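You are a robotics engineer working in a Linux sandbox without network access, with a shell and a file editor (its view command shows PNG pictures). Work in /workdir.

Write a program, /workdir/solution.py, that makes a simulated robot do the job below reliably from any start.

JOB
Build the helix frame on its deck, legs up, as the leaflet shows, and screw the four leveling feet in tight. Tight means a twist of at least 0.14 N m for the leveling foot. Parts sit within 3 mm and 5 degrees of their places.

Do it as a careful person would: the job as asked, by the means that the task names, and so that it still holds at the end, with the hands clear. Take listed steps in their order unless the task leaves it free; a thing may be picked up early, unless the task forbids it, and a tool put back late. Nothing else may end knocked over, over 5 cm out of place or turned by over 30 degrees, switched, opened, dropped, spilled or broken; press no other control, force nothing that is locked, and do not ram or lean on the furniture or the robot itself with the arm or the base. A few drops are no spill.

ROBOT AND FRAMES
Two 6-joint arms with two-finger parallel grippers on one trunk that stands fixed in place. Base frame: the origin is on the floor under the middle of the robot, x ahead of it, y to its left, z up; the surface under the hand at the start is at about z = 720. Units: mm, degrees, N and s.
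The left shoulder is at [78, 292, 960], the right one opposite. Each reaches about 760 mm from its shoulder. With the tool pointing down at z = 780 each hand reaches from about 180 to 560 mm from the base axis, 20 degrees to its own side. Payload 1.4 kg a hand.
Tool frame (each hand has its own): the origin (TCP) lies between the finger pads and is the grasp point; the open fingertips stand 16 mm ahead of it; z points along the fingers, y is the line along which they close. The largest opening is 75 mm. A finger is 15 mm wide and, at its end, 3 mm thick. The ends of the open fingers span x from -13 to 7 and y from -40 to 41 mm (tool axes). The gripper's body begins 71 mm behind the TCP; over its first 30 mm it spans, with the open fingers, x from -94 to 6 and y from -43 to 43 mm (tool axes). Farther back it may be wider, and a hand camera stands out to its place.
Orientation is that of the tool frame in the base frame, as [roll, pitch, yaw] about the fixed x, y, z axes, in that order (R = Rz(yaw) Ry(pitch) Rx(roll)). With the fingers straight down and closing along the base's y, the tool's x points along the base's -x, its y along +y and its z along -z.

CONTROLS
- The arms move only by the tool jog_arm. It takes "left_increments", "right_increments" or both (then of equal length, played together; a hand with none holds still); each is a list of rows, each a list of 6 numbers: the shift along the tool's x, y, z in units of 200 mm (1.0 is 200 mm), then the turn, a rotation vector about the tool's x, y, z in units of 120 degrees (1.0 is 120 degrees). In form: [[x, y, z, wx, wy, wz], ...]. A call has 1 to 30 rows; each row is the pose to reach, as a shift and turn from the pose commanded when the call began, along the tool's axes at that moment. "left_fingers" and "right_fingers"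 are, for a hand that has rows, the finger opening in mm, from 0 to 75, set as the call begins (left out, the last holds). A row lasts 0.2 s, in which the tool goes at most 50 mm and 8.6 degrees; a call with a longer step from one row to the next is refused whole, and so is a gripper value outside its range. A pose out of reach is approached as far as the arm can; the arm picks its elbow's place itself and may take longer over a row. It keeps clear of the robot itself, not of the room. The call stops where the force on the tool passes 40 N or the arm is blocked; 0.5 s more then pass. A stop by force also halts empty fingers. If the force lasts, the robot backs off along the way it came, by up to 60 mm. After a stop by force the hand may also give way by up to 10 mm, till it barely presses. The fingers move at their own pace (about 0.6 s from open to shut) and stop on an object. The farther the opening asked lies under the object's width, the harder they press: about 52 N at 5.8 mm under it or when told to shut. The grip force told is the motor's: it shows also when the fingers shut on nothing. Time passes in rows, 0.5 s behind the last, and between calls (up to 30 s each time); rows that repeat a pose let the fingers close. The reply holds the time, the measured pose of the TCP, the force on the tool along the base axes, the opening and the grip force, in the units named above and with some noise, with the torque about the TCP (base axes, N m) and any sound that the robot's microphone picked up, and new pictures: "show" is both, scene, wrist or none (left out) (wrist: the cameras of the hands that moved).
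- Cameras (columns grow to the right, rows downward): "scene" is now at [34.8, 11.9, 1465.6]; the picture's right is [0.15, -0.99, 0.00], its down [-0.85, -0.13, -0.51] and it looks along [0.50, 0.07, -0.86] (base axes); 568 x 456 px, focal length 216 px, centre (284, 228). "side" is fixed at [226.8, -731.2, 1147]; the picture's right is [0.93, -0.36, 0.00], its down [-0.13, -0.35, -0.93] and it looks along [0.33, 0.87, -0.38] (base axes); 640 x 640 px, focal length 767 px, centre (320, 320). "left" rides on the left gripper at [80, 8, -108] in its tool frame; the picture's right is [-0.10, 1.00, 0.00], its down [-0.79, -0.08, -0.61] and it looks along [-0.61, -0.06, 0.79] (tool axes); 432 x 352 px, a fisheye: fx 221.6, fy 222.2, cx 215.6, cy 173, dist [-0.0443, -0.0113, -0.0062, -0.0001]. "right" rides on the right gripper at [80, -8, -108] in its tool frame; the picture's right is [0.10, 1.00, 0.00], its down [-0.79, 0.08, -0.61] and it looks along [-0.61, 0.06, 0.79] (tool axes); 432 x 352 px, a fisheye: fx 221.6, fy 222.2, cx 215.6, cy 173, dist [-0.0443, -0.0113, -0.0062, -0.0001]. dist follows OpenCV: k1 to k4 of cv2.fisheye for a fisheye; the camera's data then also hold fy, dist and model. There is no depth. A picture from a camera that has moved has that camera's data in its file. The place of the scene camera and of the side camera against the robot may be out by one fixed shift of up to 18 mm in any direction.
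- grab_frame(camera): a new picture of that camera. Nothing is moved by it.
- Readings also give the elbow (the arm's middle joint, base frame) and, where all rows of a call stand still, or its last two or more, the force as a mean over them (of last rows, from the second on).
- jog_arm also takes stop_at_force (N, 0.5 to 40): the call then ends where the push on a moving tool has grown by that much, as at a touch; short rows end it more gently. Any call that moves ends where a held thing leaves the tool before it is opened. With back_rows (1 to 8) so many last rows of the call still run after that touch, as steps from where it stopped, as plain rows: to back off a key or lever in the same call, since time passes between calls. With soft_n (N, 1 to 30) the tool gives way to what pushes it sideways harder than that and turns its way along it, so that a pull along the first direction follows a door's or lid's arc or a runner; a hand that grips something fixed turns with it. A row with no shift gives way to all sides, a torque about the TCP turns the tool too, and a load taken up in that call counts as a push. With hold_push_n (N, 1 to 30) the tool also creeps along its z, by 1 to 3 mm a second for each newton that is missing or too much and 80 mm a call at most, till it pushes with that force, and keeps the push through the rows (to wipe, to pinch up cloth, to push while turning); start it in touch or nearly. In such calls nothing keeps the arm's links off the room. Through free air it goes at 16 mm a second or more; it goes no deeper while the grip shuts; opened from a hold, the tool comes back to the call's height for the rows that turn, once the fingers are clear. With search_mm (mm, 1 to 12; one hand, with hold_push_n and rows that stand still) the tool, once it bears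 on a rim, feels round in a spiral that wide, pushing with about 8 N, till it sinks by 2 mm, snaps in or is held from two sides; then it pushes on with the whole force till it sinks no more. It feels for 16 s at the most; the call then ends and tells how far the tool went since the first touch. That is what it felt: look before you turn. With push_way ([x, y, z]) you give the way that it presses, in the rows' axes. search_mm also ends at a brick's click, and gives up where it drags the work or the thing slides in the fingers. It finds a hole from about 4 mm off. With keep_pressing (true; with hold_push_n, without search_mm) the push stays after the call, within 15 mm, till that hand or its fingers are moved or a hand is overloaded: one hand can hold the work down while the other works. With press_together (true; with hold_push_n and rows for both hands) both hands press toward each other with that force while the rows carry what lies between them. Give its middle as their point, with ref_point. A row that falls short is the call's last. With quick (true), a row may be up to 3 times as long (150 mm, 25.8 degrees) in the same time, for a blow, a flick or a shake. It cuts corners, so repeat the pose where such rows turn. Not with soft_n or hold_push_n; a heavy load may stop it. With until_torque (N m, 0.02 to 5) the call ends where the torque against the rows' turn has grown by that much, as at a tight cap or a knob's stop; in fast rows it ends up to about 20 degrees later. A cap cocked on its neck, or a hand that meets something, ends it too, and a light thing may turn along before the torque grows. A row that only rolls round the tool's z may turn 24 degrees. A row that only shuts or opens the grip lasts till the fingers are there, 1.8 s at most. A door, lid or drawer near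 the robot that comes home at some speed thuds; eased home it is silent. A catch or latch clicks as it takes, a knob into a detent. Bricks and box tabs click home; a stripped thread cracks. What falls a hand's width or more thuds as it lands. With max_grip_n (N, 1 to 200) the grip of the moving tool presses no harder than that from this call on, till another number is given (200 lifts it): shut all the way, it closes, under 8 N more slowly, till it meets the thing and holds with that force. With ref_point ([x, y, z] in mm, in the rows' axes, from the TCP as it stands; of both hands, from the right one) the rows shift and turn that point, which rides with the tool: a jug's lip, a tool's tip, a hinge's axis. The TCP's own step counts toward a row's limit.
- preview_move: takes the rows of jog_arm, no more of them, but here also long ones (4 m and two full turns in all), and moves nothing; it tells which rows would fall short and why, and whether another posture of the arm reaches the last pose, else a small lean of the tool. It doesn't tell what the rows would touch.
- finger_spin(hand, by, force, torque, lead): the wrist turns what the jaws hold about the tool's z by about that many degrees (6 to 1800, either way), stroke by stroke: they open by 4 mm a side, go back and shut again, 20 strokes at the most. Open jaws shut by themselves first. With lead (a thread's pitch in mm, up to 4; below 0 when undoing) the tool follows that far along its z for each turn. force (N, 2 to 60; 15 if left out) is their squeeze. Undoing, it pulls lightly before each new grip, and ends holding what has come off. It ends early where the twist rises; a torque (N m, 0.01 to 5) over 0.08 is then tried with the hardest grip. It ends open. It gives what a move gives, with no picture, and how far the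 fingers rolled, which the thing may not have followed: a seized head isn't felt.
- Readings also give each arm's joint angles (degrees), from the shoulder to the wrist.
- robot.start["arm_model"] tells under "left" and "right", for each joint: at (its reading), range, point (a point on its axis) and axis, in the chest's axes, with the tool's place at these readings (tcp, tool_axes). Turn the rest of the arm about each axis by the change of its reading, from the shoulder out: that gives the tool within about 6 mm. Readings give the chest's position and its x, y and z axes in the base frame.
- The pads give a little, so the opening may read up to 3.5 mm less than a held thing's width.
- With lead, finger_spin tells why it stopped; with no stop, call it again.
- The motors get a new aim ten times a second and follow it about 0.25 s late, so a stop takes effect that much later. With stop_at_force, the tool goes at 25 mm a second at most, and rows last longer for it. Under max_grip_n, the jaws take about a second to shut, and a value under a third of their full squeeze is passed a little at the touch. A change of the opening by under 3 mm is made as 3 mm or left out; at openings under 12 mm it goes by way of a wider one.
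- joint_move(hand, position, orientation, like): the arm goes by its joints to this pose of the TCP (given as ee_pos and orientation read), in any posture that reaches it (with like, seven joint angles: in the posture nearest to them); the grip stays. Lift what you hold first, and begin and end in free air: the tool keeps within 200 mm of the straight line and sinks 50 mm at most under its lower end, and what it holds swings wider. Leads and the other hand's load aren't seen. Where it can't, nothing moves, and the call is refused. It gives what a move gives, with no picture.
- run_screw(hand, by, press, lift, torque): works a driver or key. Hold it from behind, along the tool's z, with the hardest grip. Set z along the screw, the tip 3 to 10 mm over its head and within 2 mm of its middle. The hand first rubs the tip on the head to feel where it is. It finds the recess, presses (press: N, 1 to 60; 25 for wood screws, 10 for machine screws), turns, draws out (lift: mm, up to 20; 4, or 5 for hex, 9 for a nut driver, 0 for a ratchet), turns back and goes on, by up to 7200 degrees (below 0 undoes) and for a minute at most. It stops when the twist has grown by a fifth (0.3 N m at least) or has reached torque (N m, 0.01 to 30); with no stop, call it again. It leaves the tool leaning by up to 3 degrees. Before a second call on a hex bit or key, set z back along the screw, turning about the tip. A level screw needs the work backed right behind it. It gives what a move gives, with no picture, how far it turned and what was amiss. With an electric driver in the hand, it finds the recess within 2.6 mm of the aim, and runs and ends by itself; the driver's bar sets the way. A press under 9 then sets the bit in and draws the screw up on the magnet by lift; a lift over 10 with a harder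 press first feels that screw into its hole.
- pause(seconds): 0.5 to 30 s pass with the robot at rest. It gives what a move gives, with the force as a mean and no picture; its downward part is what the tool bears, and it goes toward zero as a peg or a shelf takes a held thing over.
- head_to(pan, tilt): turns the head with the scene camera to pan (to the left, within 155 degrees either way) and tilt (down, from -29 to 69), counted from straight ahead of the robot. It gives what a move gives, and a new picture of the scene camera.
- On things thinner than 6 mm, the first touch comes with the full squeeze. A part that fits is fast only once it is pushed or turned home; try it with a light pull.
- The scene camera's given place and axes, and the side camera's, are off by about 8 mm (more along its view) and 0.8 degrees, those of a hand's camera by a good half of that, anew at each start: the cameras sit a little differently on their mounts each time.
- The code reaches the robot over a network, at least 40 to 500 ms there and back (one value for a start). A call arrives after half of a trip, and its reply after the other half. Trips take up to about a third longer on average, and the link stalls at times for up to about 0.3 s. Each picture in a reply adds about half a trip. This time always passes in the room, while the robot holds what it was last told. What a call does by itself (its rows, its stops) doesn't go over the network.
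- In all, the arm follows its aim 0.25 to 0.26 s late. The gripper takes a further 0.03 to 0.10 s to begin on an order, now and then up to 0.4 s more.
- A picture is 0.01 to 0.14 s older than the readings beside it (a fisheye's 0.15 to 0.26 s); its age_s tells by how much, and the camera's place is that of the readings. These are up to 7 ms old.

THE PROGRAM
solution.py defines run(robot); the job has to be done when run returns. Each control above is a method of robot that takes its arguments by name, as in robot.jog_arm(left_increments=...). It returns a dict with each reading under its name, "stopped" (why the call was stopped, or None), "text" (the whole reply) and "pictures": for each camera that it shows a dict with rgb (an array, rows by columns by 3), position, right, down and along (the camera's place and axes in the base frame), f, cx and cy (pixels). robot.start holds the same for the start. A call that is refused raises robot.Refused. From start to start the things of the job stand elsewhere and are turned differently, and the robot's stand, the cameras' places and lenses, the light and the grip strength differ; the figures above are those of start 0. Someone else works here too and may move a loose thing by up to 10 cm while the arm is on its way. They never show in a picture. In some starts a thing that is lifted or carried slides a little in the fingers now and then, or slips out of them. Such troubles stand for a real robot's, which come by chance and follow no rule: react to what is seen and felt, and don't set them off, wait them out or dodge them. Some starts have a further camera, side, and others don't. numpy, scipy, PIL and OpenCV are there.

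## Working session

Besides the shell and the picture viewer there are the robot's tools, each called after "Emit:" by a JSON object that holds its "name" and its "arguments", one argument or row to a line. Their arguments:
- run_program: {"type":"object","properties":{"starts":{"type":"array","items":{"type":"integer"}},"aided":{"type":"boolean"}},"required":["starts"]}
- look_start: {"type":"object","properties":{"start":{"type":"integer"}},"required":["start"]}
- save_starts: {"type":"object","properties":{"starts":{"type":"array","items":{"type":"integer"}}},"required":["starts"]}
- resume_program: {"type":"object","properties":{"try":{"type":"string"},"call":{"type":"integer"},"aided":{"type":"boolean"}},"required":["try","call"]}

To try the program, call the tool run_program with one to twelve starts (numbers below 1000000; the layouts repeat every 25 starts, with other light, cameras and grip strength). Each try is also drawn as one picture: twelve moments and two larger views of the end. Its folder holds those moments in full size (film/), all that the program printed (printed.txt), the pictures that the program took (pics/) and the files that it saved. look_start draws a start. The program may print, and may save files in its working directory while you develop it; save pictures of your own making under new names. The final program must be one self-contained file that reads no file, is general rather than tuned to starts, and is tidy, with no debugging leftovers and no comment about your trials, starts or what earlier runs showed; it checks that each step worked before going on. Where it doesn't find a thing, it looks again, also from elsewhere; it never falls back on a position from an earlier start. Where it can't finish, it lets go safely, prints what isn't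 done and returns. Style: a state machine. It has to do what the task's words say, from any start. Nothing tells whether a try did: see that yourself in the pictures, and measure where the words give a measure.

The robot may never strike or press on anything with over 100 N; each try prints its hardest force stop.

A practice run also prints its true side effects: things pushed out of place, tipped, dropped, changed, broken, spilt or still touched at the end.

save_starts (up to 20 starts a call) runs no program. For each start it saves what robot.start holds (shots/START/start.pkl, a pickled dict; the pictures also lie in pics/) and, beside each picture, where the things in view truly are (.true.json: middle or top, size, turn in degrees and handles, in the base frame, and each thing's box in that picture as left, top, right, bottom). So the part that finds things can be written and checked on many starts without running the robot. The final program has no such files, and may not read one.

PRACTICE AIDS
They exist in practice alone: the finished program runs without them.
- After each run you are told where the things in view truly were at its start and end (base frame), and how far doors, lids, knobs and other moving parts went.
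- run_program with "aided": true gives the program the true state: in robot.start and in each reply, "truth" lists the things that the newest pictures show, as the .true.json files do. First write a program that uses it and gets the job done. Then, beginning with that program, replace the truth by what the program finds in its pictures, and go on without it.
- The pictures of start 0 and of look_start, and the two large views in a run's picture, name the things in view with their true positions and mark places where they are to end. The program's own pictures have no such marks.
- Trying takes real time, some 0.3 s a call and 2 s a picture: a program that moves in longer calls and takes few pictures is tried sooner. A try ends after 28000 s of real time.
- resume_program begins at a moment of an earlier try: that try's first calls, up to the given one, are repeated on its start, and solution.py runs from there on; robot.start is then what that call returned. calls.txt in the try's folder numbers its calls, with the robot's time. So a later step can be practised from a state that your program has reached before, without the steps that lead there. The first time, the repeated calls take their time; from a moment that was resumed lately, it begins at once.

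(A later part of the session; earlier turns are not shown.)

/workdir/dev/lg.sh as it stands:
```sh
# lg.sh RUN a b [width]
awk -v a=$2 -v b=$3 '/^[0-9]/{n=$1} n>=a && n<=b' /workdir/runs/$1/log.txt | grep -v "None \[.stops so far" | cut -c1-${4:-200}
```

Emit:
{"name": "run_program", "arguments": {
  "starts": [109,104,127,128,131,132,136,139,141,144,146,148],
  "aided": true
}}

```text
start 109: the program ran to its end; ended at 1473 s after 584 calls; force stops 0; side effects: none; picture: runs/020_start109/film.png
truly, at the start (base frame, mm): frame deck middle [469.0, -111.0, 740.0], turned -175.0 degrees; long joist middle [417.0, 202.0, 751.0], turned -6.0 degrees; cross joist middle [430.0, 327.0, 755.0], turned -6.0 degrees; long joist middle [412.0, 160.0, 751.0], turned -6.0 degrees; cross joist middle [425.0, 285.0, 755.0], turned -6.0 degrees; long joist middle [408.0, 118.0, 751.0], turned -6.0 degrees; cross joist middle [421.0, 243.0, 755.0], turned -6.0 degrees; frame leg middle [310.0, -456.0, 776.0], turned -97.0 degrees; frame leg middle [380.0, -465.0, 776.0], turned -97.0 degrees; frame leg middle [449.0, -473.0, 776.0], turned -97.0 degrees; frame leg middle [519.0, -482.0, 776.0], turned -97.0 degrees; leveling foot middle [434.0, -424.0, 739.0], turned 5.0 degrees; leveling foot middle [343.0, -276.0, 733.0], turned -3.0 degrees; leveling foot middle [360.0, -405.0, 739.0], turned 159.0 degrees; leveling foot middle [530.0, -429.0, 739.0], turned 139.0 degrees; joist rack middle [419.0, 222.0, 734.0], turned -96.0 degrees
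truly, at the end (base frame, mm): frame deck middle [387.0, -96.0, 740.0], turned -176.0 degrees; long joist middle [380.0, 8.0, 745.0], turned 4.0 degrees; cross joist middle [523.0, -87.0, 749.0], turned -86.0 degrees; long joist middle [388.0, -96.0, 745.0], turned 4.0 degrees; cross joist middle [387.0, -96.0, 749.0], turned -86.0 degrees; long joist middle [395.0, -201.0, 745.0], turned 4.0 degrees; cross joist middle [253.0, -106.0, 749.0], turned -86.0 degrees; frame leg middle [276.0, -193.0, 779.0], turned -86.0 degrees; frame leg middle [263.0, -17.0, 779.0], turned -88.0 degrees; frame leg middle [512.0, -176.0, 779.0], turned -179.0 degrees; frame leg middle [499.0, 0.0, 779.0], turned -86.0 degrees; leveling foot middle [276.0, -193.0, 830.0], turned -91.0 degrees; leveling foot middle [499.0, 0.0, 830.0], turned 59.0 degrees; leveling foot middle [263.0, -17.0, 830.0], turned 108.0 degrees; leveling foot middle [512.0, -176.0, 830.0], turned -19.0 degrees; leg rack middle [421.0, -419.0, 731.0], turned -97.0 degrees
the frame is built and its feet are tight 0

start 104: the program ran to its end; ended at 1624 s after 636 calls; force stops 0; side effects: none; picture: runs/020_start104/film.png
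truly, at the start (base frame, mm): frame deck middle [392.0, -58.0, 740.0], turned -100.0 degrees; long joist middle [405.0, 273.0, 751.0], turned 5.0 degrees; cross joist middle [394.0, 398.0, 755.0], turned 5.0 degrees; long joist middle [409.0, 231.0, 751.0], turned 5.0 degrees; cross joist middle [397.0, 357.0, 755.0], turned 5.0 degrees; long joist middle [413.0, 189.0, 751.0], turned 5.0 degrees; cross joist middle [401.0, 315.0, 755.0], turned 5.0 degrees; frame leg middle [269.0, -427.0, 776.0], turned -95.0 degrees; frame leg middle [339.0, -433.0, 776.0], turned -95.0 degrees; frame leg middle [409.0, -438.0, 776.0], turned -95.0 degrees; frame leg middle [479.0, -444.0, 776.0], turned -95.0 degrees; leveling foot middle [272.0, -363.0, 741.0], turned -37.0 degrees; leveling foot middle [353.0, -278.0, 733.0], turned -168.0 degrees; leveling foot middle [324.0, -391.0, 739.0], turned -123.0 degrees; leveling foot middle [462.0, -274.0, 733.0], turned 1.0 degrees; joist rack middle [403.0, 294.0, 734.0], turned -85.0 degrees
truly, at the end (base frame, mm): frame deck middle [348.0, -56.0, 740.0], turned -101.0 degrees; long joist middle [348.0, -56.0, 745.0], turned -101.0 degrees; cross joist middle [373.0, 77.0, 749.0], turned -11.0 degrees; long joist middle [451.0, -77.0, 745.0], turned -101.0 degrees; cross joist middle [347.0, -56.0, 749.0], turned -11.0 degrees; long joist middle [245.0, -35.0, 745.0], turned -101.0 degrees; cross joist middle [322.0, -189.0, 749.0], turned -12.0 degrees; frame leg middle [411.0, -190.0, 779.0], turned -104.0 degrees; frame leg middle [238.0, -155.0, 779.0], turned -102.0 degrees; frame leg middle [457.0, 42.0, 779.0], turned -12.0 degrees; frame leg middle [284.0, 77.0, 779.0], turned 166.0 degrees; leveling foot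 middle [411.0, -190.0, 830.0], turned -147.0 degrees; leveling foot middle [284.0, 77.0, 830.0], turned -177.0 degrees; leveling foot middle [238.0, -155.0, 830.0], turned -17.0 degrees; leveling foot middle [457.0, 42.0, 830.0], turned 23.0 degrees; leg rack middle [378.0, -386.0, 731.0], turned -95.0 degrees
the frame is built and its feet are tight 2

start 127: the program ran to its end; ended at 1604 s after 553 calls; force stops 0; side effects: none; picture: runs/020_start127/film.png
truly, at the start (base frame, mm): frame deck middle [375.0, -62.0, 740.0], turned -178.0 degrees; long joist middle [379.0, 237.0, 751.0], turned 3.0 degrees; cross joist middle [372.0, 362.0, 755.0], turned 3.0 degrees; long joist middle [382.0, 195.0, 751.0], turned 3.0 degrees; cross joist middle [375.0, 321.0, 755.0], turned 3.0 degrees; long joist middle [384.0, 153.0, 751.0], turned 3.0 degrees; cross joist middle [377.0, 279.0, 755.0], turned 3.0 degrees; frame leg middle [247.0, -393.0, 776.0], turned -103.0 degrees; frame leg middle [315.0, -408.0, 776.0], turned -103.0 degrees; frame leg middle [384.0, -424.0, 776.0], turned -103.0 degrees; frame leg middle [452.0, -439.0, 776.0], turned -103.0 degrees; leveling foot middle [274.0, -257.0, 739.0], turned 176.0 degrees; leveling foot middle [332.0, -358.0, 739.0], turned 28.0 degrees; leveling foot middle [465.0, -376.0, 741.0], turned -23.0 degrees; leveling foot middle [419.0, -271.0, 733.0], turned -7.0 degrees; leg rack middle [361.0, -367.0, 731.0], turned -103.0 degrees
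truly, at the end (base frame, mm): frame deck middle [376.0, -63.0, 740.0], turned -178.0 degrees; long joist middle [372.0, 42.0, 745.0], turned 2.0 degrees; cross joist middle [376.0, -63.0, 749.0], turned -88.0 degrees; long joist middle [375.0, -62.0, 745.0], turned 2.0 degrees; cross joist middle [240.0, -66.0, 749.0], turned -88.0 degrees; long joist middle [379.0, -167.0, 745.0], turned 2.0 degrees; cross joist middle [510.0, -58.0, 749.0], turned -88.0 degrees; frame leg middle [260.0, -154.0, 779.0], turned -90.0 degrees; frame leg middle [254.0, 22.0, 779.0], turned -91.0 degrees; frame leg middle [496.0, -146.0, 779.0], turned -88.0 degrees; frame leg middle [491.0, 29.0, 779.0], turned 1.0 degrees; leveling foot middle [491.0, 29.0, 830.0], turned 161.0 degrees; leveling foot middle [260.0, -154.0, 830.0], turned -63.0 degrees; leveling foot middle [496.0, -146.0, 830.0], turned 100.0 degrees; leveling foot middle [254.0, 22.0, 830.0], turned 5.0 degrees; leg rack middle [361.0, -367.0, 731.0], turned -103.0 degrees
the frame is built and its feet are tight 0

start 128: the program ran to its end; ended at 1515 s after 609 calls; force stops 0; side effects: none; picture: runs/020_start128/film.png
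truly, at the start (base frame, mm): frame deck middle [549.0, -114.0, 740.0], turned -92.0 degrees; long joist middle [562.0, 187.0, 751.0], turned 0.0 degrees; cross joist middle [562.0, 313.0, 755.0], turned 0.0 degrees; long joist middle [562.0, 145.0, 751.0], turned 0.0 degrees; cross joist middle [562.0, 271.0, 755.0], turned 0.0 degrees; long joist middle [562.0, 103.0, 751.0], turned 0.0 degrees; cross joist middle [562.0, 229.0, 755.0], turned 0.0 degrees; frame leg middle [412.0, -460.0, 776.0], turned -91.0 degrees; frame leg middle [482.0, -461.0, 776.0], turned -91.0 degrees; frame leg middle [552.0, -462.0, 776.0], turned -91.0 degrees; frame leg middle [622.0, -463.0, 776.0], turned -91.0 degrees; leveling foot middle [519.0, -412.0, 739.0], turned 90.0 degrees; leveling foot middle [428.0, -403.0, 739.0], turned -19.0 degrees; leveling foot middle [616.0, -323.0, 739.0], turned -128.0 degrees; leveling foot middle [602.0, -402.0, 739.0], turned -102.0 degrees; leg rack middle [518.0, -411.0, 731.0], turned -91.0 degrees
truly, at the end (base frame, mm): frame deck middle [420.0, -118.0, 740.0], turned -93.0 degrees; long joist middle [315.0, -111.0, 745.0], turned -93.0 degrees; cross joist middle [427.0, 17.0, 749.0], turned -4.0 degrees; long joist middle [420.0, -118.0, 745.0], turned -93.0 degrees; cross joist middle [420.0, -118.0, 749.0], turned -3.0 degrees; long joist middle [525.0, -124.0, 745.0], turned -93.0 degrees; cross joist middle [412.0, -253.0, 749.0], turned -4.0 degrees; frame leg middle [501.0, -241.0, 779.0], turned 176.0 degrees; frame leg middle [325.0, -231.0, 779.0], turned 175.0 degrees; frame leg middle [339.0, 6.0, 779.0], turned -96.0 degrees; frame leg middle [515.0, -6.0, 779.0], turned -4.0 degrees; leveling foot middle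 [325.0, -231.0, 830.0], turned -5.0 degrees; leveling foot middle [339.0, 6.0, 830.0], turned -114.0 degrees; leveling foot middle [501.0, -241.0, 830.0], turned -130.0 degrees; leveling foot middle [515.0, -6.0, 830.0], turned -90.0 degrees; leg rack middle [518.0, -411.0, 731.0], turned -91.0 degrees
the frame is built and its feet are tight 0

start 131: the program ran to its end; ended at 1347 s after 533 calls; force stops 0; side effects: none; picture: runs/020_start131/film.png
truly, at the start (base frame, mm): frame deck middle [447.0, 3.0, 740.0], turned -91.0 degrees; long joist middle [433.0, 293.0, 751.0], turned 1.0 degrees; cross joist middle [431.0, 419.0, 755.0], turned 1.0 degrees; long joist middle [434.0, 251.0, 751.0], turned 1.0 degrees; cross joist middle [432.0, 377.0, 755.0], turned 1.0 degrees; long joist middle [435.0, 209.0, 751.0], turned 1.0 degrees; cross joist middle [433.0, 335.0, 755.0], turned 1.0 degrees; frame leg middle [311.0, -347.0, 776.0], turned -91.0 degrees; frame leg middle [381.0, -348.0, 776.0], turned -91.0 degrees; frame leg middle [451.0, -350.0, 776.0], turned -91.0 degrees; frame leg middle [521.0, -352.0, 776.0], turned -91.0 degrees; leveling foot middle [331.0, -297.0, 739.0], turned -134.0 degrees; leveling foot middle [324.0, -202.0, 739.0], turned 55.0 degrees; leveling foot middle [538.0, -193.0, 733.0], turned -175.0 degrees; leveling foot middle [485.0, -208.0, 739.0], turned 142.0 degrees; joist rack middle [433.0, 314.0, 734.0], turned -89.0 degrees
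truly, at the end (base frame, mm): frame deck middle [359.0, 4.0, 740.0], turned -92.0 degrees; long joist middle [254.0, 7.0, 745.0], turned -92.0 degrees; cross joist middle [364.0, 139.0, 749.0], turned -2.0 degrees; long joist middle [359.0, 4.0, 745.0], turned -92.0 degrees; cross joist middle [359.0, 4.0, 749.0], turned -2.0 degrees; long joist middle [464.0, 1.0, 745.0], turned -92.0 degrees; cross joist middle [354.0, -131.0, 749.0], turned -2.0 degrees; frame leg middle [444.0, -117.0, 779.0], turned -92.0 degrees; frame leg middle [267.0, -111.0, 779.0], turned -94.0 degrees; frame leg middle [451.0, 120.0, 779.0], turned 87.0 degrees; frame leg middle [275.0, 125.0, 779.0], turned -3.0 degrees; leveling foot middle [444.0, -117.0, 830.0], turned 135.0 degrees; leveling foot middle [451.0, 120.0, 830.0], turned 114.0 degrees; leveling foot middle [275.0, 125.0, 830.0], turned -160.0 degrees; leveling foot middle [267.0, -111.0, 830.0], turned -115.0 degrees; joist rack middle [433.0, 314.0, 734.0], turned -89.0 degrees
the frame is built and its feet are tight 0

start 132: the program ran to its end; ended at 1522 s after 621 calls; force stops 0; side effects: none; picture: runs/020_start132/film.png
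truly, at the start (base frame, mm): frame deck middle [519.0, -44.0, 740.0], turned -88.0 degrees; long joist middle [524.0, 269.0, 751.0], turned -1.0 degrees; cross joist middle [526.0, 395.0, 755.0], turned -1.0 degrees; long joist middle [523.0, 227.0, 751.0], turned -1.0 degrees; cross joist middle [525.0, 353.0, 755.0], turned -1.0 degrees; long joist middle [522.0, 185.0, 751.0], turned -1.0 degrees; cross joist middle [525.0, 311.0, 755.0], turned -1.0 degrees; frame leg middle [365.0, -405.0, 776.0], turned -90.0 degrees; frame leg middle [435.0, -405.0, 776.0], turned -90.0 degrees; frame leg middle [505.0, -405.0, 776.0], turned -90.0 degrees; frame leg middle [575.0, -405.0, 776.0], turned -90.0 degrees; leveling foot middle [433.0, -360.0, 739.0], turned 123.0 degrees; leveling foot middle [367.0, -282.0, 737.0], turned 177.0 degrees; leveling foot middle [495.0, -332.0, 739.0], turned -84.0 degrees; leveling foot middle [555.0, -273.0, 739.0], turned -56.0 degrees; leg rack middle [470.0, -355.0, 731.0], turned -90.0 degrees
truly, at the end (base frame, mm): frame deck middle [362.0, -52.0, 740.0], turned -89.0 degrees; long joist middle [362.0, -51.0, 745.0], turned -89.0 degrees; cross joist middle [362.0, -52.0, 749.0], turned 1.0 degrees; long joist middle [257.0, -53.0, 745.0], turned -89.0 degrees; cross joist middle [363.0, -187.0, 749.0], turned 1.0 degrees; long joist middle [467.0, -50.0, 745.0], turned -89.0 degrees; cross joist middle [361.0, 84.0, 749.0], turned 1.0 degrees; frame leg middle [272.0, 65.0, 779.0], turned -89.0 degrees; frame leg middle [275.0, -171.0, 779.0], turned -90.0 degrees; frame leg middle [451.0, -169.0, 779.0], turned 180.0 degrees; frame leg middle [449.0, 68.0, 779.0], turned 1.0 degrees; leveling foot middle [275.0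, -171.0, 830.0], turned -117.0 degrees; leveling foot middle [449.0, 68.0, 830.0], turned 12.0 degrees; leveling foot middle [272.0, 65.0, 830.0], turned -158.0 degrees; leveling foot middle [451.0, -169.0, 830.0], turned 6.0 degrees; leg rack middle [470.0, -355.0, 731.0], turned -90.0 degrees
the frame is built and its feet are tight 1

start 136: the program ran to its end; ended at 1452 s after 568 calls; force stops 0; side effects: none; picture: runs/020_start136/film.png
truly, at the start (base frame, mm): frame deck middle [472.0, -101.0, 740.0], turned -89.0 degrees; long joist middle [470.0, 198.0, 751.0], turned -1.0 degrees; cross joist middle [473.0, 324.0, 755.0], turned -1.0 degrees; long joist middle [470.0, 156.0, 751.0], turned -1.0 degrees; cross joist middle [472.0, 282.0, 755.0], turned -1.0 degrees; long joist middle [469.0, 114.0, 751.0], turned -1.0 degrees; cross joist middle [471.0, 240.0, 755.0], turned -1.0 degrees; frame leg middle [298.0, -476.0, 776.0], turned -80.0 degrees; frame leg middle [367.0, -465.0, 776.0], turned -80.0 degrees; frame leg middle [436.0, -453.0, 776.0], turned -80.0 degrees; frame leg middle [505.0, -441.0, 776.0], turned -80.0 degrees; leveling foot middle [341.0, -397.0, 739.0], turned -88.0 degrees; leveling foot middle [402.0, -328.0, 739.0], turned 158.0 degrees; leveling foot middle [330.0, -314.0, 733.0], turned 178.0 degrees; leveling foot middle [476.0, -399.0, 739.0], turned 79.0 degrees; joist rack middle [471.0, 219.0, 734.0], turned -91.0 degrees
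truly, at the end (base frame, mm): frame deck middle [351.0, -99.0, 740.0], turned -90.0 degrees; long joist middle [456.0, -99.0, 745.0], turned -90.0 degrees; cross joist middle [352.0, -234.0, 749.0], turned 0.0 degrees; long joist middle [351.0, -99.0, 745.0], turned -90.0 degrees; cross joist middle [351.0, -99.0, 749.0], turned 0.0 degrees; long joist middle [246.0, -99.0, 745.0], turned -90.0 degrees; cross joist middle [350.0, 36.0, 749.0], turned 0.0 degrees; frame leg middle [263.0, 20.0, 779.0], turned -90.0 degrees; frame leg middle [438.0, 20.0, 779.0], turned -91.0 degrees; frame leg middle [263.0, -217.0, 779.0], turned -90.0 degrees; frame leg middle [439.0, -217.0, 779.0], turned -2.0 degrees; leveling foot middle [263.0, 20.0, 830.0], turned -7.0 degrees; leveling foot middle [438.0, 20.0, 830.0], turned -107.0 degrees; leveling foot middle [439.0, -217.0, 830.0], turned -178.0 degrees; leveling foot middle [263.0, -217.0, 830.0], turned -77.0 degrees; leg rack middle [393.0, -409.0, 731.0], turned -80.0 degrees
the frame is built and its feet are tight 2

start 139: the program ran to its end; ended at 1595 s after 637 calls; force stops 0; side effects: none; picture: runs/020_start139/film.png
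truly, at the start (base frame, mm): frame deck middle [499.0, 12.0, 740.0], turned -92.0 degrees; long joist middle [468.0, 302.0, 751.0], turned 0.0 degrees; cross joist middle [467.0, 428.0, 755.0], turned 0.0 degrees; long joist middle [468.0, 260.0, 751.0], turned 0.0 degrees; cross joist middle [467.0, 386.0, 755.0], turned 0.0 degrees; long joist middle [468.0, 218.0, 751.0], turned 0.0 degrees; cross joist middle [467.0, 344.0, 755.0], turned 0.0 degrees; frame leg middle [341.0, -371.0, 776.0], turned -82.0 degrees; frame leg middle [411.0, -361.0, 776.0], turned -82.0 degrees; frame leg middle [480.0, -351.0, 776.0], turned -82.0 degrees; frame leg middle [549.0, -341.0, 776.0], turned -82.0 degrees; leveling foot middle [362.0, -313.0, 741.0], turned -170.0 degrees; leveling foot middle [449.0, -206.0, 739.0], turned 116.0 degrees; leveling foot middle [375.0, -223.0, 739.0], turned 36.0 degrees; leveling foot middle [498.0, -295.0, 739.0], turned 17.0 degrees; leg rack middle [438.0, -307.0, 731.0], turned -82.0 degrees
truly, at the end (base frame, mm): frame deck middle [464.0, 7.0, 740.0], turned -93.0 degrees; long joist middle [359.0, 13.0, 745.0], turned -93.0 degrees; cross joist middle [471.0, 142.0, 749.0], turned -3.0 degrees; long joist middle [464.0, 7.0, 745.0], turned -93.0 degrees; cross joist middle [464.0, 7.0, 749.0], turned -3.0 degrees; long joist middle [569.0, 2.0, 745.0], turned -93.0 degrees; cross joist middle [456.0, -128.0, 749.0], turned -3.0 degrees; frame leg middle [545.0, -115.0, 779.0], turned -2.0 degrees; frame leg middle [558.0, 121.0, 779.0], turned -93.0 degrees; frame leg middle [369.0, -106.0, 779.0], turned -95.0 degrees; frame leg middle [382.0, 130.0, 779.0], turned -93.0 degrees; leveling foot middle [558.0, 121.0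, 830.0], turned -11.0 degrees; leveling foot middle [382.0, 130.0, 830.0], turned 90.0 degrees; leveling foot middle [369.0, -106.0, 830.0], turned 112.0 degrees; leveling foot middle [545.0, -115.0, 830.0], turned -22.0 degrees; leg rack middle [438.0, -307.0, 731.0], turned -82.0 degrees
the frame is built and its feet are tight 1

start 141: the program ran to its end; ended at 1590 s after 542 calls; force stops 0; side effects: none; picture: runs/020_start141/film.png
truly, at the start (base frame, mm): frame deck middle [480.0, -8.0, 740.0], turned -91.0 degrees; long joist middle [460.0, 299.0, 751.0], turned -5.0 degrees; cross joist middle [470.0, 424.0, 755.0], turned -5.0 degrees; long joist middle [456.0, 257.0, 751.0], turned -5.0 degrees; cross joist middle [467.0, 383.0, 755.0], turned -5.0 degrees; long joist middle [453.0, 215.0, 751.0], turned -5.0 degrees; cross joist middle [463.0, 341.0, 755.0], turned -5.0 degrees; frame leg middle [324.0, -348.0, 776.0], turned -95.0 degrees; frame leg middle [394.0, -354.0, 776.0], turned -95.0 degrees; frame leg middle [463.0, -360.0, 776.0], turned -95.0 degrees; frame leg middle [533.0, -366.0, 776.0], turned -95.0 degrees; leveling foot middle [471.0, -297.0, 741.0], turned -175.0 degrees; leveling foot middle [415.0, -227.0, 739.0], turned 83.0 degrees; leveling foot middle [491.0, -186.0, 735.0], turned -147.0 degrees; leveling foot middle [409.0, -300.0, 739.0], turned -40.0 degrees; leg rack middle [433.0, -307.0, 731.0], turned -95.0 degrees
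truly, at the end (base frame, mm): frame deck middle [377.0, 13.0, 740.0], turned -92.0 degrees; long joist middle [272.0, 17.0, 745.0], turned -92.0 degrees; cross joist middle [382.0, 148.0, 749.0], turned -2.0 degrees; long joist middle [377.0, 13.0, 745.0], turned -92.0 degrees; cross joist middle [377.0, 13.0, 749.0], turned -2.0 degrees; long joist middle [482.0, 9.0, 745.0], turned -92.0 degrees; cross joist middle [372.0, -122.0, 749.0], turned -2.0 degrees; frame leg middle [460.0, -108.0, 779.0], turned -93.0 degrees; frame leg middle [469.0, 128.0, 779.0], turned -3.0 degrees; frame leg middle [284.0, -101.0, 779.0], turned -92.0 degrees; frame leg middle [293.0, 135.0, 779.0], turned -3.0 degrees; leveling foot middle [293.0, 135.0, 830.0], turned -21.0 degrees; leveling foot middle [284.0, -101.0, 830.0], turned 25.0 degrees; leveling foot middle [469.0, 128.0, 830.0], turned 79.0 degrees; leveling foot middle [460.0, -108.0, 830.0], turned -113.0 degrees; leg rack middle [432.0, -307.0, 731.0], turned -95.0 degrees
the frame is built and its feet are tight 0

start 144: the program ran to its end; ended at 1556 s after 585 calls; force stops 0; side effects: none; picture: runs/020_start144/film.png
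truly, at the start (base frame, mm): frame deck middle [478.0, -45.0, 740.0], turned -92.0 degrees; long joist middle [463.0, 246.0, 751.0], turned 0.0 degrees; cross joist middle [464.0, 372.0, 755.0], turned 0.0 degrees; long joist middle [462.0, 204.0, 751.0], turned 0.0 degrees; cross joist middle [463.0, 330.0, 755.0], turned 0.0 degrees; long joist middle [462.0, 162.0, 751.0], turned 0.0 degrees; cross joist middle [463.0, 288.0, 755.0], turned 0.0 degrees; frame leg middle [406.0, -416.0, 776.0], turned -91.0 degrees; frame leg middle [476.0, -418.0, 776.0], turned -91.0 degrees; frame leg middle [546.0, -420.0, 776.0], turned -91.0 degrees; frame leg middle [616.0, -422.0, 776.0], turned -91.0 degrees; leveling foot middle [409.0, -316.0, 743.0], turned -91.0 degrees; leveling foot middle [563.0, -344.0, 737.0], turned 148.0 degrees; leveling foot middle [400.0, -260.0, 733.0], turned 44.0 degrees; leveling foot middle [470.0, -341.0, 737.0], turned 160.0 degrees; joist rack middle [463.0, 267.0, 734.0], turned -90.0 degrees
truly, at the end (base frame, mm): frame deck middle [390.0, -45.0, 740.0], turned -92.0 degrees; long joist middle [495.0, -49.0, 745.0], turned -92.0 degrees; cross joist middle [395.0, 90.0, 749.0], turned -2.0 degrees; long joist middle [285.0, -42.0, 745.0], turned -92.0 degrees; cross joist middle [390.0, -45.0, 749.0], turned -2.0 degrees; long joist middle [390.0, -45.0, 745.0], turned -92.0 degrees; cross joist middle [384.0, -181.0, 749.0], turned -2.0 degrees; frame leg middle [473.0, -167.0, 779.0], turned -93.0 degrees; frame leg middle [297.0, -160.0, 779.0], turned -92.0 degrees; frame leg middle [306.0, 76.0, 779.0], turned 178.0 degrees; frame leg middle [482.0, 70.0, 779.0], turned -2.0 degrees; leveling foot middle [482.0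, 70.0, 830.0], turned -31.0 degrees; leveling foot middle [473.0, -167.0, 830.0], turned 86.0 degrees; leveling foot middle [297.0, -160.0, 830.0], turned 44.0 degrees; leveling foot middle [306.0, 76.0, 830.0], turned 65.0 degrees; joist rack middle [463.0, 267.0, 734.0], turned -90.0 degrees
the frame is built and its feet are tight 0

start 146: the program ran to its end; ended at 1583 s after 612 calls; force stops 0; side effects: none; picture: runs/020_start146/film.png
truly, at the start (base frame, mm): frame deck middle [387.0, -85.0, 740.0], turned 171.0 degrees; long joist middle [366.0, 198.0, 751.0], turned 0.0 degrees; cross joist middle [366.0, 324.0, 755.0], turned 0.0 degrees; long joist middle [365.0, 156.0, 751.0], turned 0.0 degrees; cross joist middle [366.0, 282.0, 755.0], turned 0.0 degrees; long joist middle [365.0, 114.0, 751.0], turned 0.0 degrees; cross joist middle [366.0, 240.0, 755.0], turned 0.0 degrees; frame leg middle [259.0, -474.0, 776.0], turned -89.0 degrees; frame leg middle [329.0, -473.0, 776.0], turned -89.0 degrees; frame leg middle [399.0, -472.0, 776.0], turned -89.0 degrees; frame leg middle [469.0, -471.0, 776.0], turned -89.0 degrees; leveling foot middle [304.0, -326.0, 739.0], turned -114.0 degrees; leveling foot middle [393.0, -282.0, 733.0], turned -6.0 degrees; leveling foot middle [404.0, -427.0, 739.0], turned -13.0 degrees; leveling foot middle [492.0, -415.0, 739.0], turned -165.0 degrees; joist rack middle [366.0, 219.0, 734.0], turned -90.0 degrees
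truly, at the end (base frame, mm): frame deck middle [388.0, -85.0, 740.0], turned 171.0 degrees; long joist middle [405.0, 18.0, 745.0], turned -9.0 degrees; cross joist middle [522.0, -108.0, 749.0], turned -99.0 degrees; long joist middle [388.0, -85.0, 745.0], turned -9.0 degrees; cross joist middle [388.0, -86.0, 749.0], turned -99.0 degrees; long joist middle [371.0, -189.0, 745.0], turned -9.0 degrees; cross joist middle [255.0, -63.0, 749.0], turned -99.0 degrees; frame leg middle [257.0, -153.0, 779.0], turned -99.0 degrees; frame leg middle [285.0, 20.0, 779.0], turned -100.0 degrees; frame leg middle [490.0, -192.0, 779.0], turned -102.0 degrees; frame leg middle [519.0, -18.0, 779.0], turned -9.0 degrees; leveling foot middle [257.0, -153.0, 830.0], turned 177.0 degrees; leveling foot middle [490.0, -192.0, 830.0], turned 27.0 degrees; leveling foot middle [519.0, -18.0, 830.0], turned 162.0 degrees; leveling foot middle [285.0, 20.0, 830.0], turned 140.0 degrees; leg rack middle [363.0, -422.0, 731.0], turned -89.0 degrees
the frame is built and its feet are tight 3

start 148: the program ran to its end; ended at 1820 s after 632 calls; force stops 0; side effects: frame foot2 on the floor; picture: runs/020_start148/film.png
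truly, at the start (base frame, mm): frame deck middle [461.0, 52.0, 740.0], turned -89.0 degrees; long joist middle [448.0, 371.0, 751.0], turned 7.0 degrees; cross joist middle [433.0, 496.0, 755.0], turned 7.0 degrees; long joist middle [453.0, 329.0, 751.0], turned 7.0 degrees; cross joist middle [438.0, 454.0, 755.0], turned 7.0 degrees; long joist middle [458.0, 287.0, 751.0], turned 7.0 degrees; cross joist middle [443.0, 412.0, 755.0], turned 7.0 degrees; frame leg middle [315.0, -305.0, 776.0], turned -90.0 degrees; frame leg middle [385.0, -305.0, 776.0], turned -90.0 degrees; frame leg middle [455.0, -305.0, 776.0], turned -90.0 degrees; frame leg middle [525.0, -305.0, 776.0], turned -90.0 degrees; leveling foot middle [325.0, -176.0, 739.0], turned -112.0 degrees; leveling foot middle [478.0, -229.0, 737.0], turned 16.0 degrees; leveling foot middle [457.0, -127.0, 736.0], turned 84.0 degrees; leveling foot middle [550.0, -180.0, 737.0], turned -108.0 degrees; leg rack middle [420.0, -255.0, 731.0], turned -90.0 degrees
truly, at the end (base frame, mm): frame deck middle [357.0, 75.0, 740.0], turned -89.0 degrees; long joist middle [462.0, 76.0, 745.0], turned -89.0 degrees; cross joist middle [358.0, -61.0, 749.0], turned 1.0 degrees; long joist middle [357.0, 74.0, 745.0], turned -89.0 degrees; cross joist middle [357.0, 75.0, 749.0], turned 1.0 degrees; long joist middle [252.0, 72.0, 745.0], turned -89.0 degrees; cross joist middle [355.0, 210.0, 749.0], turned 1.0 degrees; frame leg middle [270.0, -45.0, 779.0], turned -91.0 degrees; frame leg middle [443.0, 194.0, 779.0], turned -91.0 degrees; frame leg middle [447.0, -42.0, 779.0], turned -89.0 degrees; frame leg middle [267.0, 191.0, 779.0], turned 0.0 degrees; leveling foot middle [270.0, -45.0,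 830.0], turned 171.0 degrees; leveling foot middle [267.0, 191.0, 830.0], turned -165.0 degrees; leveling foot middle [-583.0, 170.0, 11.0], turned 84.0 degrees; leveling foot middle [443.0, 194.0, 830.0], turned -114.0 degrees; joist rack middle [445.0, 391.0, 734.0], turned -83.0 degrees
not done: 1 x foot 6
```

```bash
cd /workdir/runs; for d in 020_*; do echo "== $d"; grep -E "PRINT|  ! |DROP|EXC" $d/log.txt | grep -v "stops so far" | grep -v "in place" | cut -c1-220; done
```

```text
== 020_start104
285 PRINT the foot didn't go home
316 PRINT the foot didn't go home
636 PRINT the frame is built and its feet are tight
== 020_start109
584 PRINT the frame is built and its feet are tight
== 020_start127
553 PRINT the frame is built and its feet are tight
== 020_start128
609 PRINT the frame is built and its feet are tight
== 020_start131
533 PRINT the frame is built and its feet are tight
== 020_start132
52 PRINT the fingers missed the long joist
621 PRINT the frame is built and its feet are tight
== 020_start136
59 PRINT the long joist lies otherwise in the fingers than thought
409 PRINT the foot lies otherwise than thought
568 PRINT the frame is built and its feet are tight
== 020_start139
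27 PRINT the deck is not where it was
637 PRINT the frame is built and its feet are tight
== 020_start141
542 PRINT the frame is built and its feet are tight
== 020_start144
585 PRINT the frame is built and its feet are tight
== 020_start146
38   ! jog_arm stopped in row 4 (left hand): the held thing left the tool; the commanded pose is now the measured one ['stopped in row 4 (left hand): the held thing left the tool; the commanded pose is now the measured o
38 PRINT the long joist has slipped out of the fingers
156 PRINT the cross joist lies otherwise in the fingers than thought
160 PRINT the cross joist lies otherwise in the fingers than thought
612 PRINT the frame is built and its feet are tight
== 020_start148
275   ! jog_arm None ['heard: thud']
278 PRINT the fingers are off the foot
281 PRINT the foot is not where it was
613 PRINT no foot can be taken
619 PRINT no foot can be taken
625 PRINT no foot can be taken
631 PRINT no foot can be taken
632 PRINT not done: 1 x foot
```

```bash
cd /workdir/dev; sh lg.sh 020_start148 244 300 210
```

```text
246 look l   ok 0.68/192 inn [1.0 1.7 -0.5 0.5 0.2 0.0] | leg 0.00/0 d[0.0 0.0 0.0 0.0 0.0 0.0] T est-true [-1.5 -0.8 0.0] z779 tilt 0/0
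    fit_known 1 (1.0, 2.5, array([-0.,  0.,  0.])) 0.67 [-0.1 0.8 -0.6 290.2 -76.8 916.3]
    fit_known 1 (4.0, 3.0, array([-0.,  0.,  0.])) 0.67 [-0.1 0.8 -0.6 290.1 -77.4 916.5]
246   moved foot [-0.3 0.0 0.3 2.5 0.5 0.5] T est-true [-1.0 -2.0 1.8] z918 tilt 122/126
247 look l   ok 0.73/248 inn [-0.3 0.2 -1.7 0.0 -0.1 -0.0] | leg 0.00/0 d[0.0 0.0 0.0 0.0 0.0 0.0] T est-true [-1.5 -0.8 0.0] z779 tilt 0/0
    fit_known 1 (1.0, 2.5, array([-0.,  0.,  0.])) 0.70 [-0.1 0.8 -0.6 290.6 -76.6 917.2]
    fit_known 1 (4.0, 3.0, array([-0.,  0.,  0.])) 0.82 [0.0 0.9 -0.5 288.0 -78.9 916.2]
247   moved foot [-2.2 -2.0 -0.0 4.3 -1.6 -2.7] T est-true [-4.4 -4.3 1.4] z918 tilt 122/121
249   clasp True 28.8 err [-0.8 -0.6 1.7 -0.1 -0.1 -0.1]
252 == choose t=718 cpu=57 tries=0.5 
252 == carry_on t=718 cpu=57 tries=0.75 foot left seat 0 stop 0 passed False score 21.0
252 == bring t=718 cpu=57 tries=0.75 
254 look r  W ok 0.76/417 inn [1.8 0.5 -0.5 0.1 -0.4 -0.1]
255 look l +  ok 0.85/637 inn [-0.7 0.2 0.3 0.2 -0.1 0.2] | leg 0.54/55 d[-0.1 -0.1 -0.0 0.1 0.0 -0.2] T est-true [-1.5 -0.9 0.0] z779 tilt 0/0
    fit_known 2 (1.0, 2.5, array([-0.72,  0.69, -0.  ])) 0.67 [-0.0 -0.0 1.0 259.9 192.6 883.2]
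    fit_known 2 (4.0, 12.0, array([-0.72,  0.69, -0.  ])) 0.76 [0.0 -0.0 1.0 261.2 193.8 887.5]
255   moved foot [1.3 1.4 -0.1 0.7 -1.0 0.0] T est-true [-0.9 -3.2 -5.8] z883 tilt 28/2
255 == seat t=728 cpu=59 tries=0.75 
258 look l +  ok 0.86/738 inn [0.1 0.1 -0.3 0.1 -0.0 0.0] | leg 0.72/76 d[0.3 0.1 0.1 0.1 0.1 -0.2] T est-true [-1.7 -0.7 0.1] z779 tilt 0/0
    fit_known 2 (1.0, 2.5, array([-0.73,  0.69,  0.  ])) 0.82 [-0.0 0.0 1.0 263.2 188.8 858.0]
258   moved foot [1.2 1.4 1.2 0.1 -0.0 0.0] T est-true [0.2 -2.1 -5.0] z857 tilt 28/0
258   misfit [-0.4 1.7 17.2] F [-0.7 -0.3 -0.3]
259   misfit [0.4 -1.3 2.1] F [-2.4 -0.8 0.6]
262 look l +  ok 0.84/731 inn [-0.1 0.0 -0.6 -0.1 -0.2 0.1] | leg 0.80/33 d[-0.4 1.2 -0.0 0.2 0.1 -0.2] T est-true [-2.1 -0.2 0.1] z779 tilt 1/0
    fit_known 2 (1.0, 2.5, array([-0.73,  0.68,  0.  ])) 0.84 [0.0 0.0 1.0 258.3 185.9 843.9]
    fit_known 2 (4.0, 12.0, array([-0.73,  0.68,  0.  ])) 0.91 [-0.0 -0.0 1.0 258.9 186.1 845.8]
262   moved foot [0.4 0.4 2.0 -0.1 0.3 -0.0] T est-true [-0.9 -2.4 -4.1] z842 tilt 28/2
262   misfit [2.5 -2.6 3.1] F [-3.8 0.4 2.6]
262 == let_go t=743 cpu=59 tries=0.75 
266 look l +  ok 0.80/723 inn [0.0 -0.2 -0.0 0.1 0.0 -0.1]
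    fit_known 2 (1.0, 1.0, array([0., 0., 0.])) 0.90 [0.0 0.0 1.0 262.3 186.5 840.5]
    fit_known 2 (2.5, 6.0, array([0., 0., 0.])) 0.95 [-0.0 -0.1 1.0 263.1 186.4 841.8]
266   moved foot [0.0 0.0 -0.2 0.0 0.0 0.0] T est-true [-1.7 -0.1 -5.5] z840 tilt 47/0
266 == choose t=749 cpu=60 tries=0.75 
266 == screw t=749 cpu=60 tries=1.0 
  stroke left 0 [95.] [-145.]
268 look l   ok 0.90/963 inn [0.2 -0.2 1.4 -0.4 0.1 0.0] | leg 0.73/15 d[-0.0 -0.5 0.0 -0.2 0.0 0.1] T est-true [-1.4 -1.2 0.1] z779 tilt 0/0
270 look l   ok 0.88/857 inn [0.2 0.2 0.1 -0.2 0.2 0.0] | leg 0.87/26 d[0.1 -0.1 0.0 -0.0 0.0 0.0] T est-true [-1.2 -1.2 0.1] z779 tilt 0/0
272   torque 0.06 120 lag6 -0.7 F [-4.9 1.6 3.9] 29.4
273   torque 0.05 240 lag6 -0.5 F [2.0 -1.9 1.1] 29.4
275   ! jog_arm None ['heard: thud']
275 look l   ok 0.87/847 inn [1.1 -0.2 0.2 -0.3 0.2 -0.0] | leg 0.76/20 d[0.0 0.3 0.0 0.0 -0.0 -0.1] T est-true [-1.6 -1.1 0.1] z779 tilt 0/0
278 PRINT the fingers are off the foot
278 == choose t=789 cpu=61 tries=2.0 
278 == study t=789 cpu=61 tries=2.25 
279 look l  W ok 0.86/929 inn [0.9 0.7 0.4 0.1 0.3 0.1]
280 look l  W ok 0.85/1138 inn [1.6 -1.5 0.8 0.1 0.5 -0.4]
281 look l  W ok 0.91/859 inn [-0.2 0.2 0.0 -0.2 0.3 0.1]
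    fit_known 3 (3.0, 8.0) 0.37 [0.4 0.1 0.9 265.2 190.2 844.7]
281   examine foot False [261.1 188.3 840.8]
281 PRINT the foot is not where it was
281 == choose t=803 cpu=62 tries=3.25 
281 == search t=803 cpu=62 tries=3.5 
282 look l  W ok 0.87/1122 inn [1.2 0.0 0.7 0.1 0.3 -0.1]
283 look l  W ok 0.86/1205 inn [-0.3 -0.3 -1.4 -0.1 0.5 0.1]
284 look l  W ok 0.87/884 inn [0.7 1.0 0.4 -0.0 -0.2 -0.2]
285 look l  W ok 0.88/1419 inn [-0.0 0.3 -0.8 0.4 0.1 0.1]
286 look l  W ok 0.85/1338 inn [0.9 -0.0 -0.3 0.1 0.4 0.0]
    find_feet 5 [261.2 189.0 838.6] 190 0.66[233.4 196.9 784.0] 0.64[229.1 89.8 767.4] 0.60[226.6 184.1 763.4] 0.44[331.8 92.4 769.0] 0.43[343.7 236.1 772.2] 0.42[235.8 29.6 744.3] 0.40[347.6 273.2 751.2]
287 look l  W ok 0.82/916 inn [0.3 0.5 0.4 0.1 0.3 -0.2]
288 look l  W ok 0.79/716 inn [-0.3 0.7 -0.4 0.1 0.4 0.3]
289 look l  W ok 0.88/977 inn [0.6 -0.8 -0.4 -0.2 0.4 0.1]
289   examine foot False [233.4 196.9 784.0]
290 look l  W ok 0.88/1003 inn [0.3 -0.2 -1.0 0.2 0.5 0.1]
291 look l  W ok 0.84/961 inn [0.1 -1.6 -1.2 -0.1 0.2 -0.3]
293 look l  W ok 0.70/551 inn [-0.6 0.5 -0.3 0.1 0.5 0.1]
293   examine foot False [229.1 89.8 767.4]
294 look l  W ok 0.78/916 inn [0.8 0.5 0.4 -0.0 0.1 -0.3]
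295 look l  W ok 0.84/848 inn [0.4 0.4 -0.9 0.2 0.3 0.3]
296 look l  W ok 0.82/1117 inn [1.0 -0.2 0.0 0.0 0.1 -0.2]
296   examine foot False [226.6 184.1 763.4]
296 == choose t=869 cpu=73 tries=3.5 
296 == search t=869 cpu=73 tries=3.75 
297 look l  W ok 0.86/1243 inn [1.2 -0.2 0.7 0.2 0.1 -0.1]
298 look l  W ok 0.88/861 inn [0.4 0.6 0.5 -0.0 -0.2 -0.0]
299 look l  W ok 0.89/1265 inn [-1.2 -0.1 -0.3 0.2 0.0 0.1]
300 look l  W ok 0.90/1017 inn [1.7 -1.2 0.6 0.2 -0.1 -0.1]
```

```bash
cd /workdir/dev; cat pv.py; cat h2.py; cat rp.py; sed -n 262,282p ../runs/020_start148/calls.txt | cut -c1-160
```

```text
"""python3 pv.py RUN calls... [-s scale] [-c cols]: raw pictures of those calls"""
from devlib import *
a=sys.argv[1:];sc=1.;cols=4
if '-s' in a: i=a.index('-s');sc=float(a[i+1]);del a[i:i+2]
if '-c' in a: i=a.index('-c');cols=int(a[i+1]);del a[i:i+2]
if os.path.exists('/tmp/a.png'): os.remove('/tmp/a.png')
ims=[]
for x in a:
    if 'start' in x: R=records('/workdir/runs/'+x);continue
    for c,p in R[int(x)][2]['pictures'].items():
        im=cv2.resize(p['rgb'][:,:,::-1],None,fx=sc,fy=sc,interpolation=cv2.INTER_CUBIC).copy();cv2.putText(im,x+c[0],(5,20),0,.7,(0,255,255),2);ims.append(im)
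sheet(ims,cols)
"""python3 h2.py RUN calls : foot fits with overlays in each view"""
from rp import *
def truth_pose(R,W,n,foot):
    tr=None;dk=None
    for i in range(n,0,-1):
        if R[i][2].get('truth') and R[i][2].get('pictures'):
            t=R[i][2]['truth']
            dk=dk or next((x for x in t if x['name']=='frame deck'),None)
            tr=tr or [x for x in t if x['name']=='leveling foot']
            if dk and tr: break
    D=planar(*dk['centre'][:2],720,dk['yaw']);E=W.frame('deck')
    if abs(wrap(yaw_of(D)-yaw_of(E)))>90: D=D@turn(z=180)
    c=carry(D@inv(E)@W.pose(foot),(0,0,-6));t=min(tr,key=lambda t:norm(c-t['centre']))
    return carry(E@inv(D),np.array(t['centre'],float)),t
def draw(v,poses,sc=4,size=320):
    im=cv2.resize(v.rgb[:,:,::-1],None,fx=sc,fy=sc,interpolation=cv2.INTER_CUBIC).copy();im=np.clip(255*(im/255.)**.7,0,255).astype(np.uint8);P=poses[0][0]
    m=cv2.resize((v.depth<norm(P[:3,3]-v.pose[:3,3])).astype(np.uint8),None,fx=sc,fy=sc,interpolation=cv2.INTER_NEAREST)>0;im[m,0]=np.minimum(im[m,0],175)+60
    for pose,col in poses:
        if pose is None: continue
        for r,z in ((PAD_RADIUS,HEAD/2),(STUD_RADIUS,-HEAD/2-STUD)):
            for q in v.pixels(carry(pose,np.c_[r*np.cos(RIM),r*np.sin(RIM),0*RIM+z]))[::1 if r>5 else 3]: cv2.circle(im,tuple(int(a) for a in (q+.5)*sc),1,col,-1)
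    c=v.pixels(P[:3,3])*sc;return cv2.getRectSubPix(im,(size,size),(float(c[0]),float(c[1])))
if __name__=='__main__':
  ims=[]
  for x in sys.argv[1:]:
    if 'start' in x: run=x;R,O=load(run);continue
    n=int(x)
    o=[o for o in O if o['n']==n][-1];W,old,F=redo(R,o);V=old.views
    foot=next(i for i in W.items if i.kind=='foot' and i.parent in HANDS);P=W.pose(foot)
    out=[fit_known_foot(V,P,sp,sw,W.frame(foot.parent)[:3,1]*(foot.parent==V[0].camera)) for sp,sw in ((1,2.5),(4,12))];c,t=truth_pose(R,W,n,foot)
    print(run,n,'seen',[round(Patch(v,P[:3,3]).seen,2) for v in V],'tilt',t['tilt'],'prior',carry(P,(0,0,-6))-c,*['| %.2f %s ax %.0f'%(s,carry(p,(0,0,-6))-c,np.degrees(np.arccos(p[2,2]))) for p,s in out if p is not None])
    for v in V: ims.append(draw(v,[(P,(0,0,255)),(out[0][0],(0,255,255)),(out[1][0],(0,255,0))]));cv2.putText(ims[-1],x+v.camera[0],(5,20),0,.7,(0,255,255),2)
  sheet(ims,4)
"""replays a run with its own solution.py and stores the state before every observe in RUN/obs.pkl;
   load(run) gives (R, obs); state(R,o) rebuilds a World of the present source for one of them."""
from devlib import *
import copy
class Done(Exception): pass
class Fake:
    class Refused(Exception): pass
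    def __init__(s,R): s.R=R;s.start=R[0][2];s.n=0
    def __getattr__(s,name):
        def call(**k):
            s.n+=1
            if s.n>=len(s.R) or s.R[s.n][0]!=name: raise Done(f'{s.n} {name}')
            return dict(s.R[s.n][2])
        return call
def rundir(run): return run if os.path.isdir(str(run)) else glob.glob(f'/workdir/runs/{run}')[0]
def make(run):
    d=rundir(run);R=records(d);g={'OFFLINE':True,'__name__':'sol'};exec(compile(open(d+'/solution.py').read(),'sol','exec'),g)
    g['log']=lambda *a:None;g['_print']=lambda *a:None;robot=Fake(R);obs=[];W=g['World'];oo=W.observe;ov=W.view
    def view(self,reply,camera):
        v=ov(self,reply,camera);v.call=next(i for i in range(robot.n,-1,-1) if camera in (R[i][2].get('pictures') or {}) and R[i][2]['pictures'][camera] is reply['pictures'][camera]);return v
    def observe(self,views,free=None,wide=False):
        obs.append(dict(n=robot.n,mean=self.mean.copy(),cov=self.cov.copy(),angles=dict(self.angles),openings=dict(self.openings),wide=wide,
            items=[(i.kind,i.parent,i.pose.copy(),i.seat,i.lost) for i in self.items],views=[(v.camera,v.call) for v in views],
            free={self.items.index(i):s for i,s in (free or {}).items()},scene=self.scene_camera))
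        return oo(self,views,free,wide)
    W.observe=observe;W.view=view
    try: g['run'](robot)
    except Done as e: print('replay ended',e)
    pickle.dump(obs,open(d+'/obs.pkl','wb'))
def load(run):
    d=rundir(run)
    if os.path.exists(d+'/obs.stream'):
        O=[];f=open(d+'/obs.stream','rb')
        while True:
            try: O.append(pickle.load(f));O[-1]['cov']=O[-1]['cov'].astype(float)
            except Exception: return records(d),O
    if not os.path.exists(d+'/obs.pkl'): make(run)
    return records(d),pickle.load(open(d+'/obs.pkl','rb'))
def state(R,o):
    W=World(R[0][2]);W.mean,W.cov,W.angles,W.openings,W.scene_camera=o['mean'].copy(),o['cov'].copy(),dict(o['angles']),dict(o['openings']),o['scene']
    for k,p,pose,seat,lost in o['items']:
        sh=DECK if k=='deck' else {'joist rack':JOIST_RACK,'leg rack':LEG_RACK}[p] if k=='rack' else KINDS[k].shape
        it=Item(k,sh,p,pose.copy(),lost);it.seat=seat;W.items.append(it)
    for it,a in zip(W.items,o.get('astray',[])):
        if a: it.astray,it.shape=True,it.shape.astray
    return W,[W.view(R[c][2],cam) for cam,c in o['views']],{W.items[i]:s for i,s in o['free'].items()}
def redo(R,o):
    W,V,F=state(R,o);old=W.accept(W.measure(V,F,o['wide']));return W,old,F
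load=functools.lru_cache(None)(load)
def show(pairs,sc=2,cols=3,crop=None):
    ims=[]
    for run,n in [(r,n) for r,ns in pairs for n in ns]:
        R,O=load(run)
        o=next(o for o in O if o['n']==n);W,V,F=state(R,o)
        keep={i:i.pose for i in F};fit=W.measure(V,F,o['wide'])
        for i,p in keep.items(): i.pose=p
        im=overlay(fit,0,sc)
        if crop and F:
            i=list(F)[0];c=(V[0].pixels(carry(W.pose(i),(0,0,-25 if i.kind=='leg' else 0)))*sc).astype(int);im=cv2.getRectSubPix(im,(crop,crop),(float(c[0]),float(c[1])))
        cv2.putText(im,str(n),(5,20),0,.7,(0,255,255),2);ims.append(im)
    sheet(ims,cols)
if __name__=='__main__':
    for r in sys.argv[1:]: make(r)
262 743.0 s grab_frame
263 745.1 s jog_arm
264 746.5 s jog_arm
265 748.7 s jog_arm
266 748.9 s grab_frame
267 753.7 s jog_arm
268 757.5 s jog_arm
269 762.8 s jog_arm
270 765.6 s jog_arm
271 768.8 s jog_arm
272 771.2 s jog_arm
273 773.8 s jog_arm
274 775.0 s jog_arm
275 780.8 s jog_arm
276 785.2 s jog_arm
277 786.4 s jog_arm
278 788.7 s jog_arm
279 793.0 s jog_arm
280 797.4 s jog_arm
281 802.9 s jog_arm
282 806.6 s jog_arm
```

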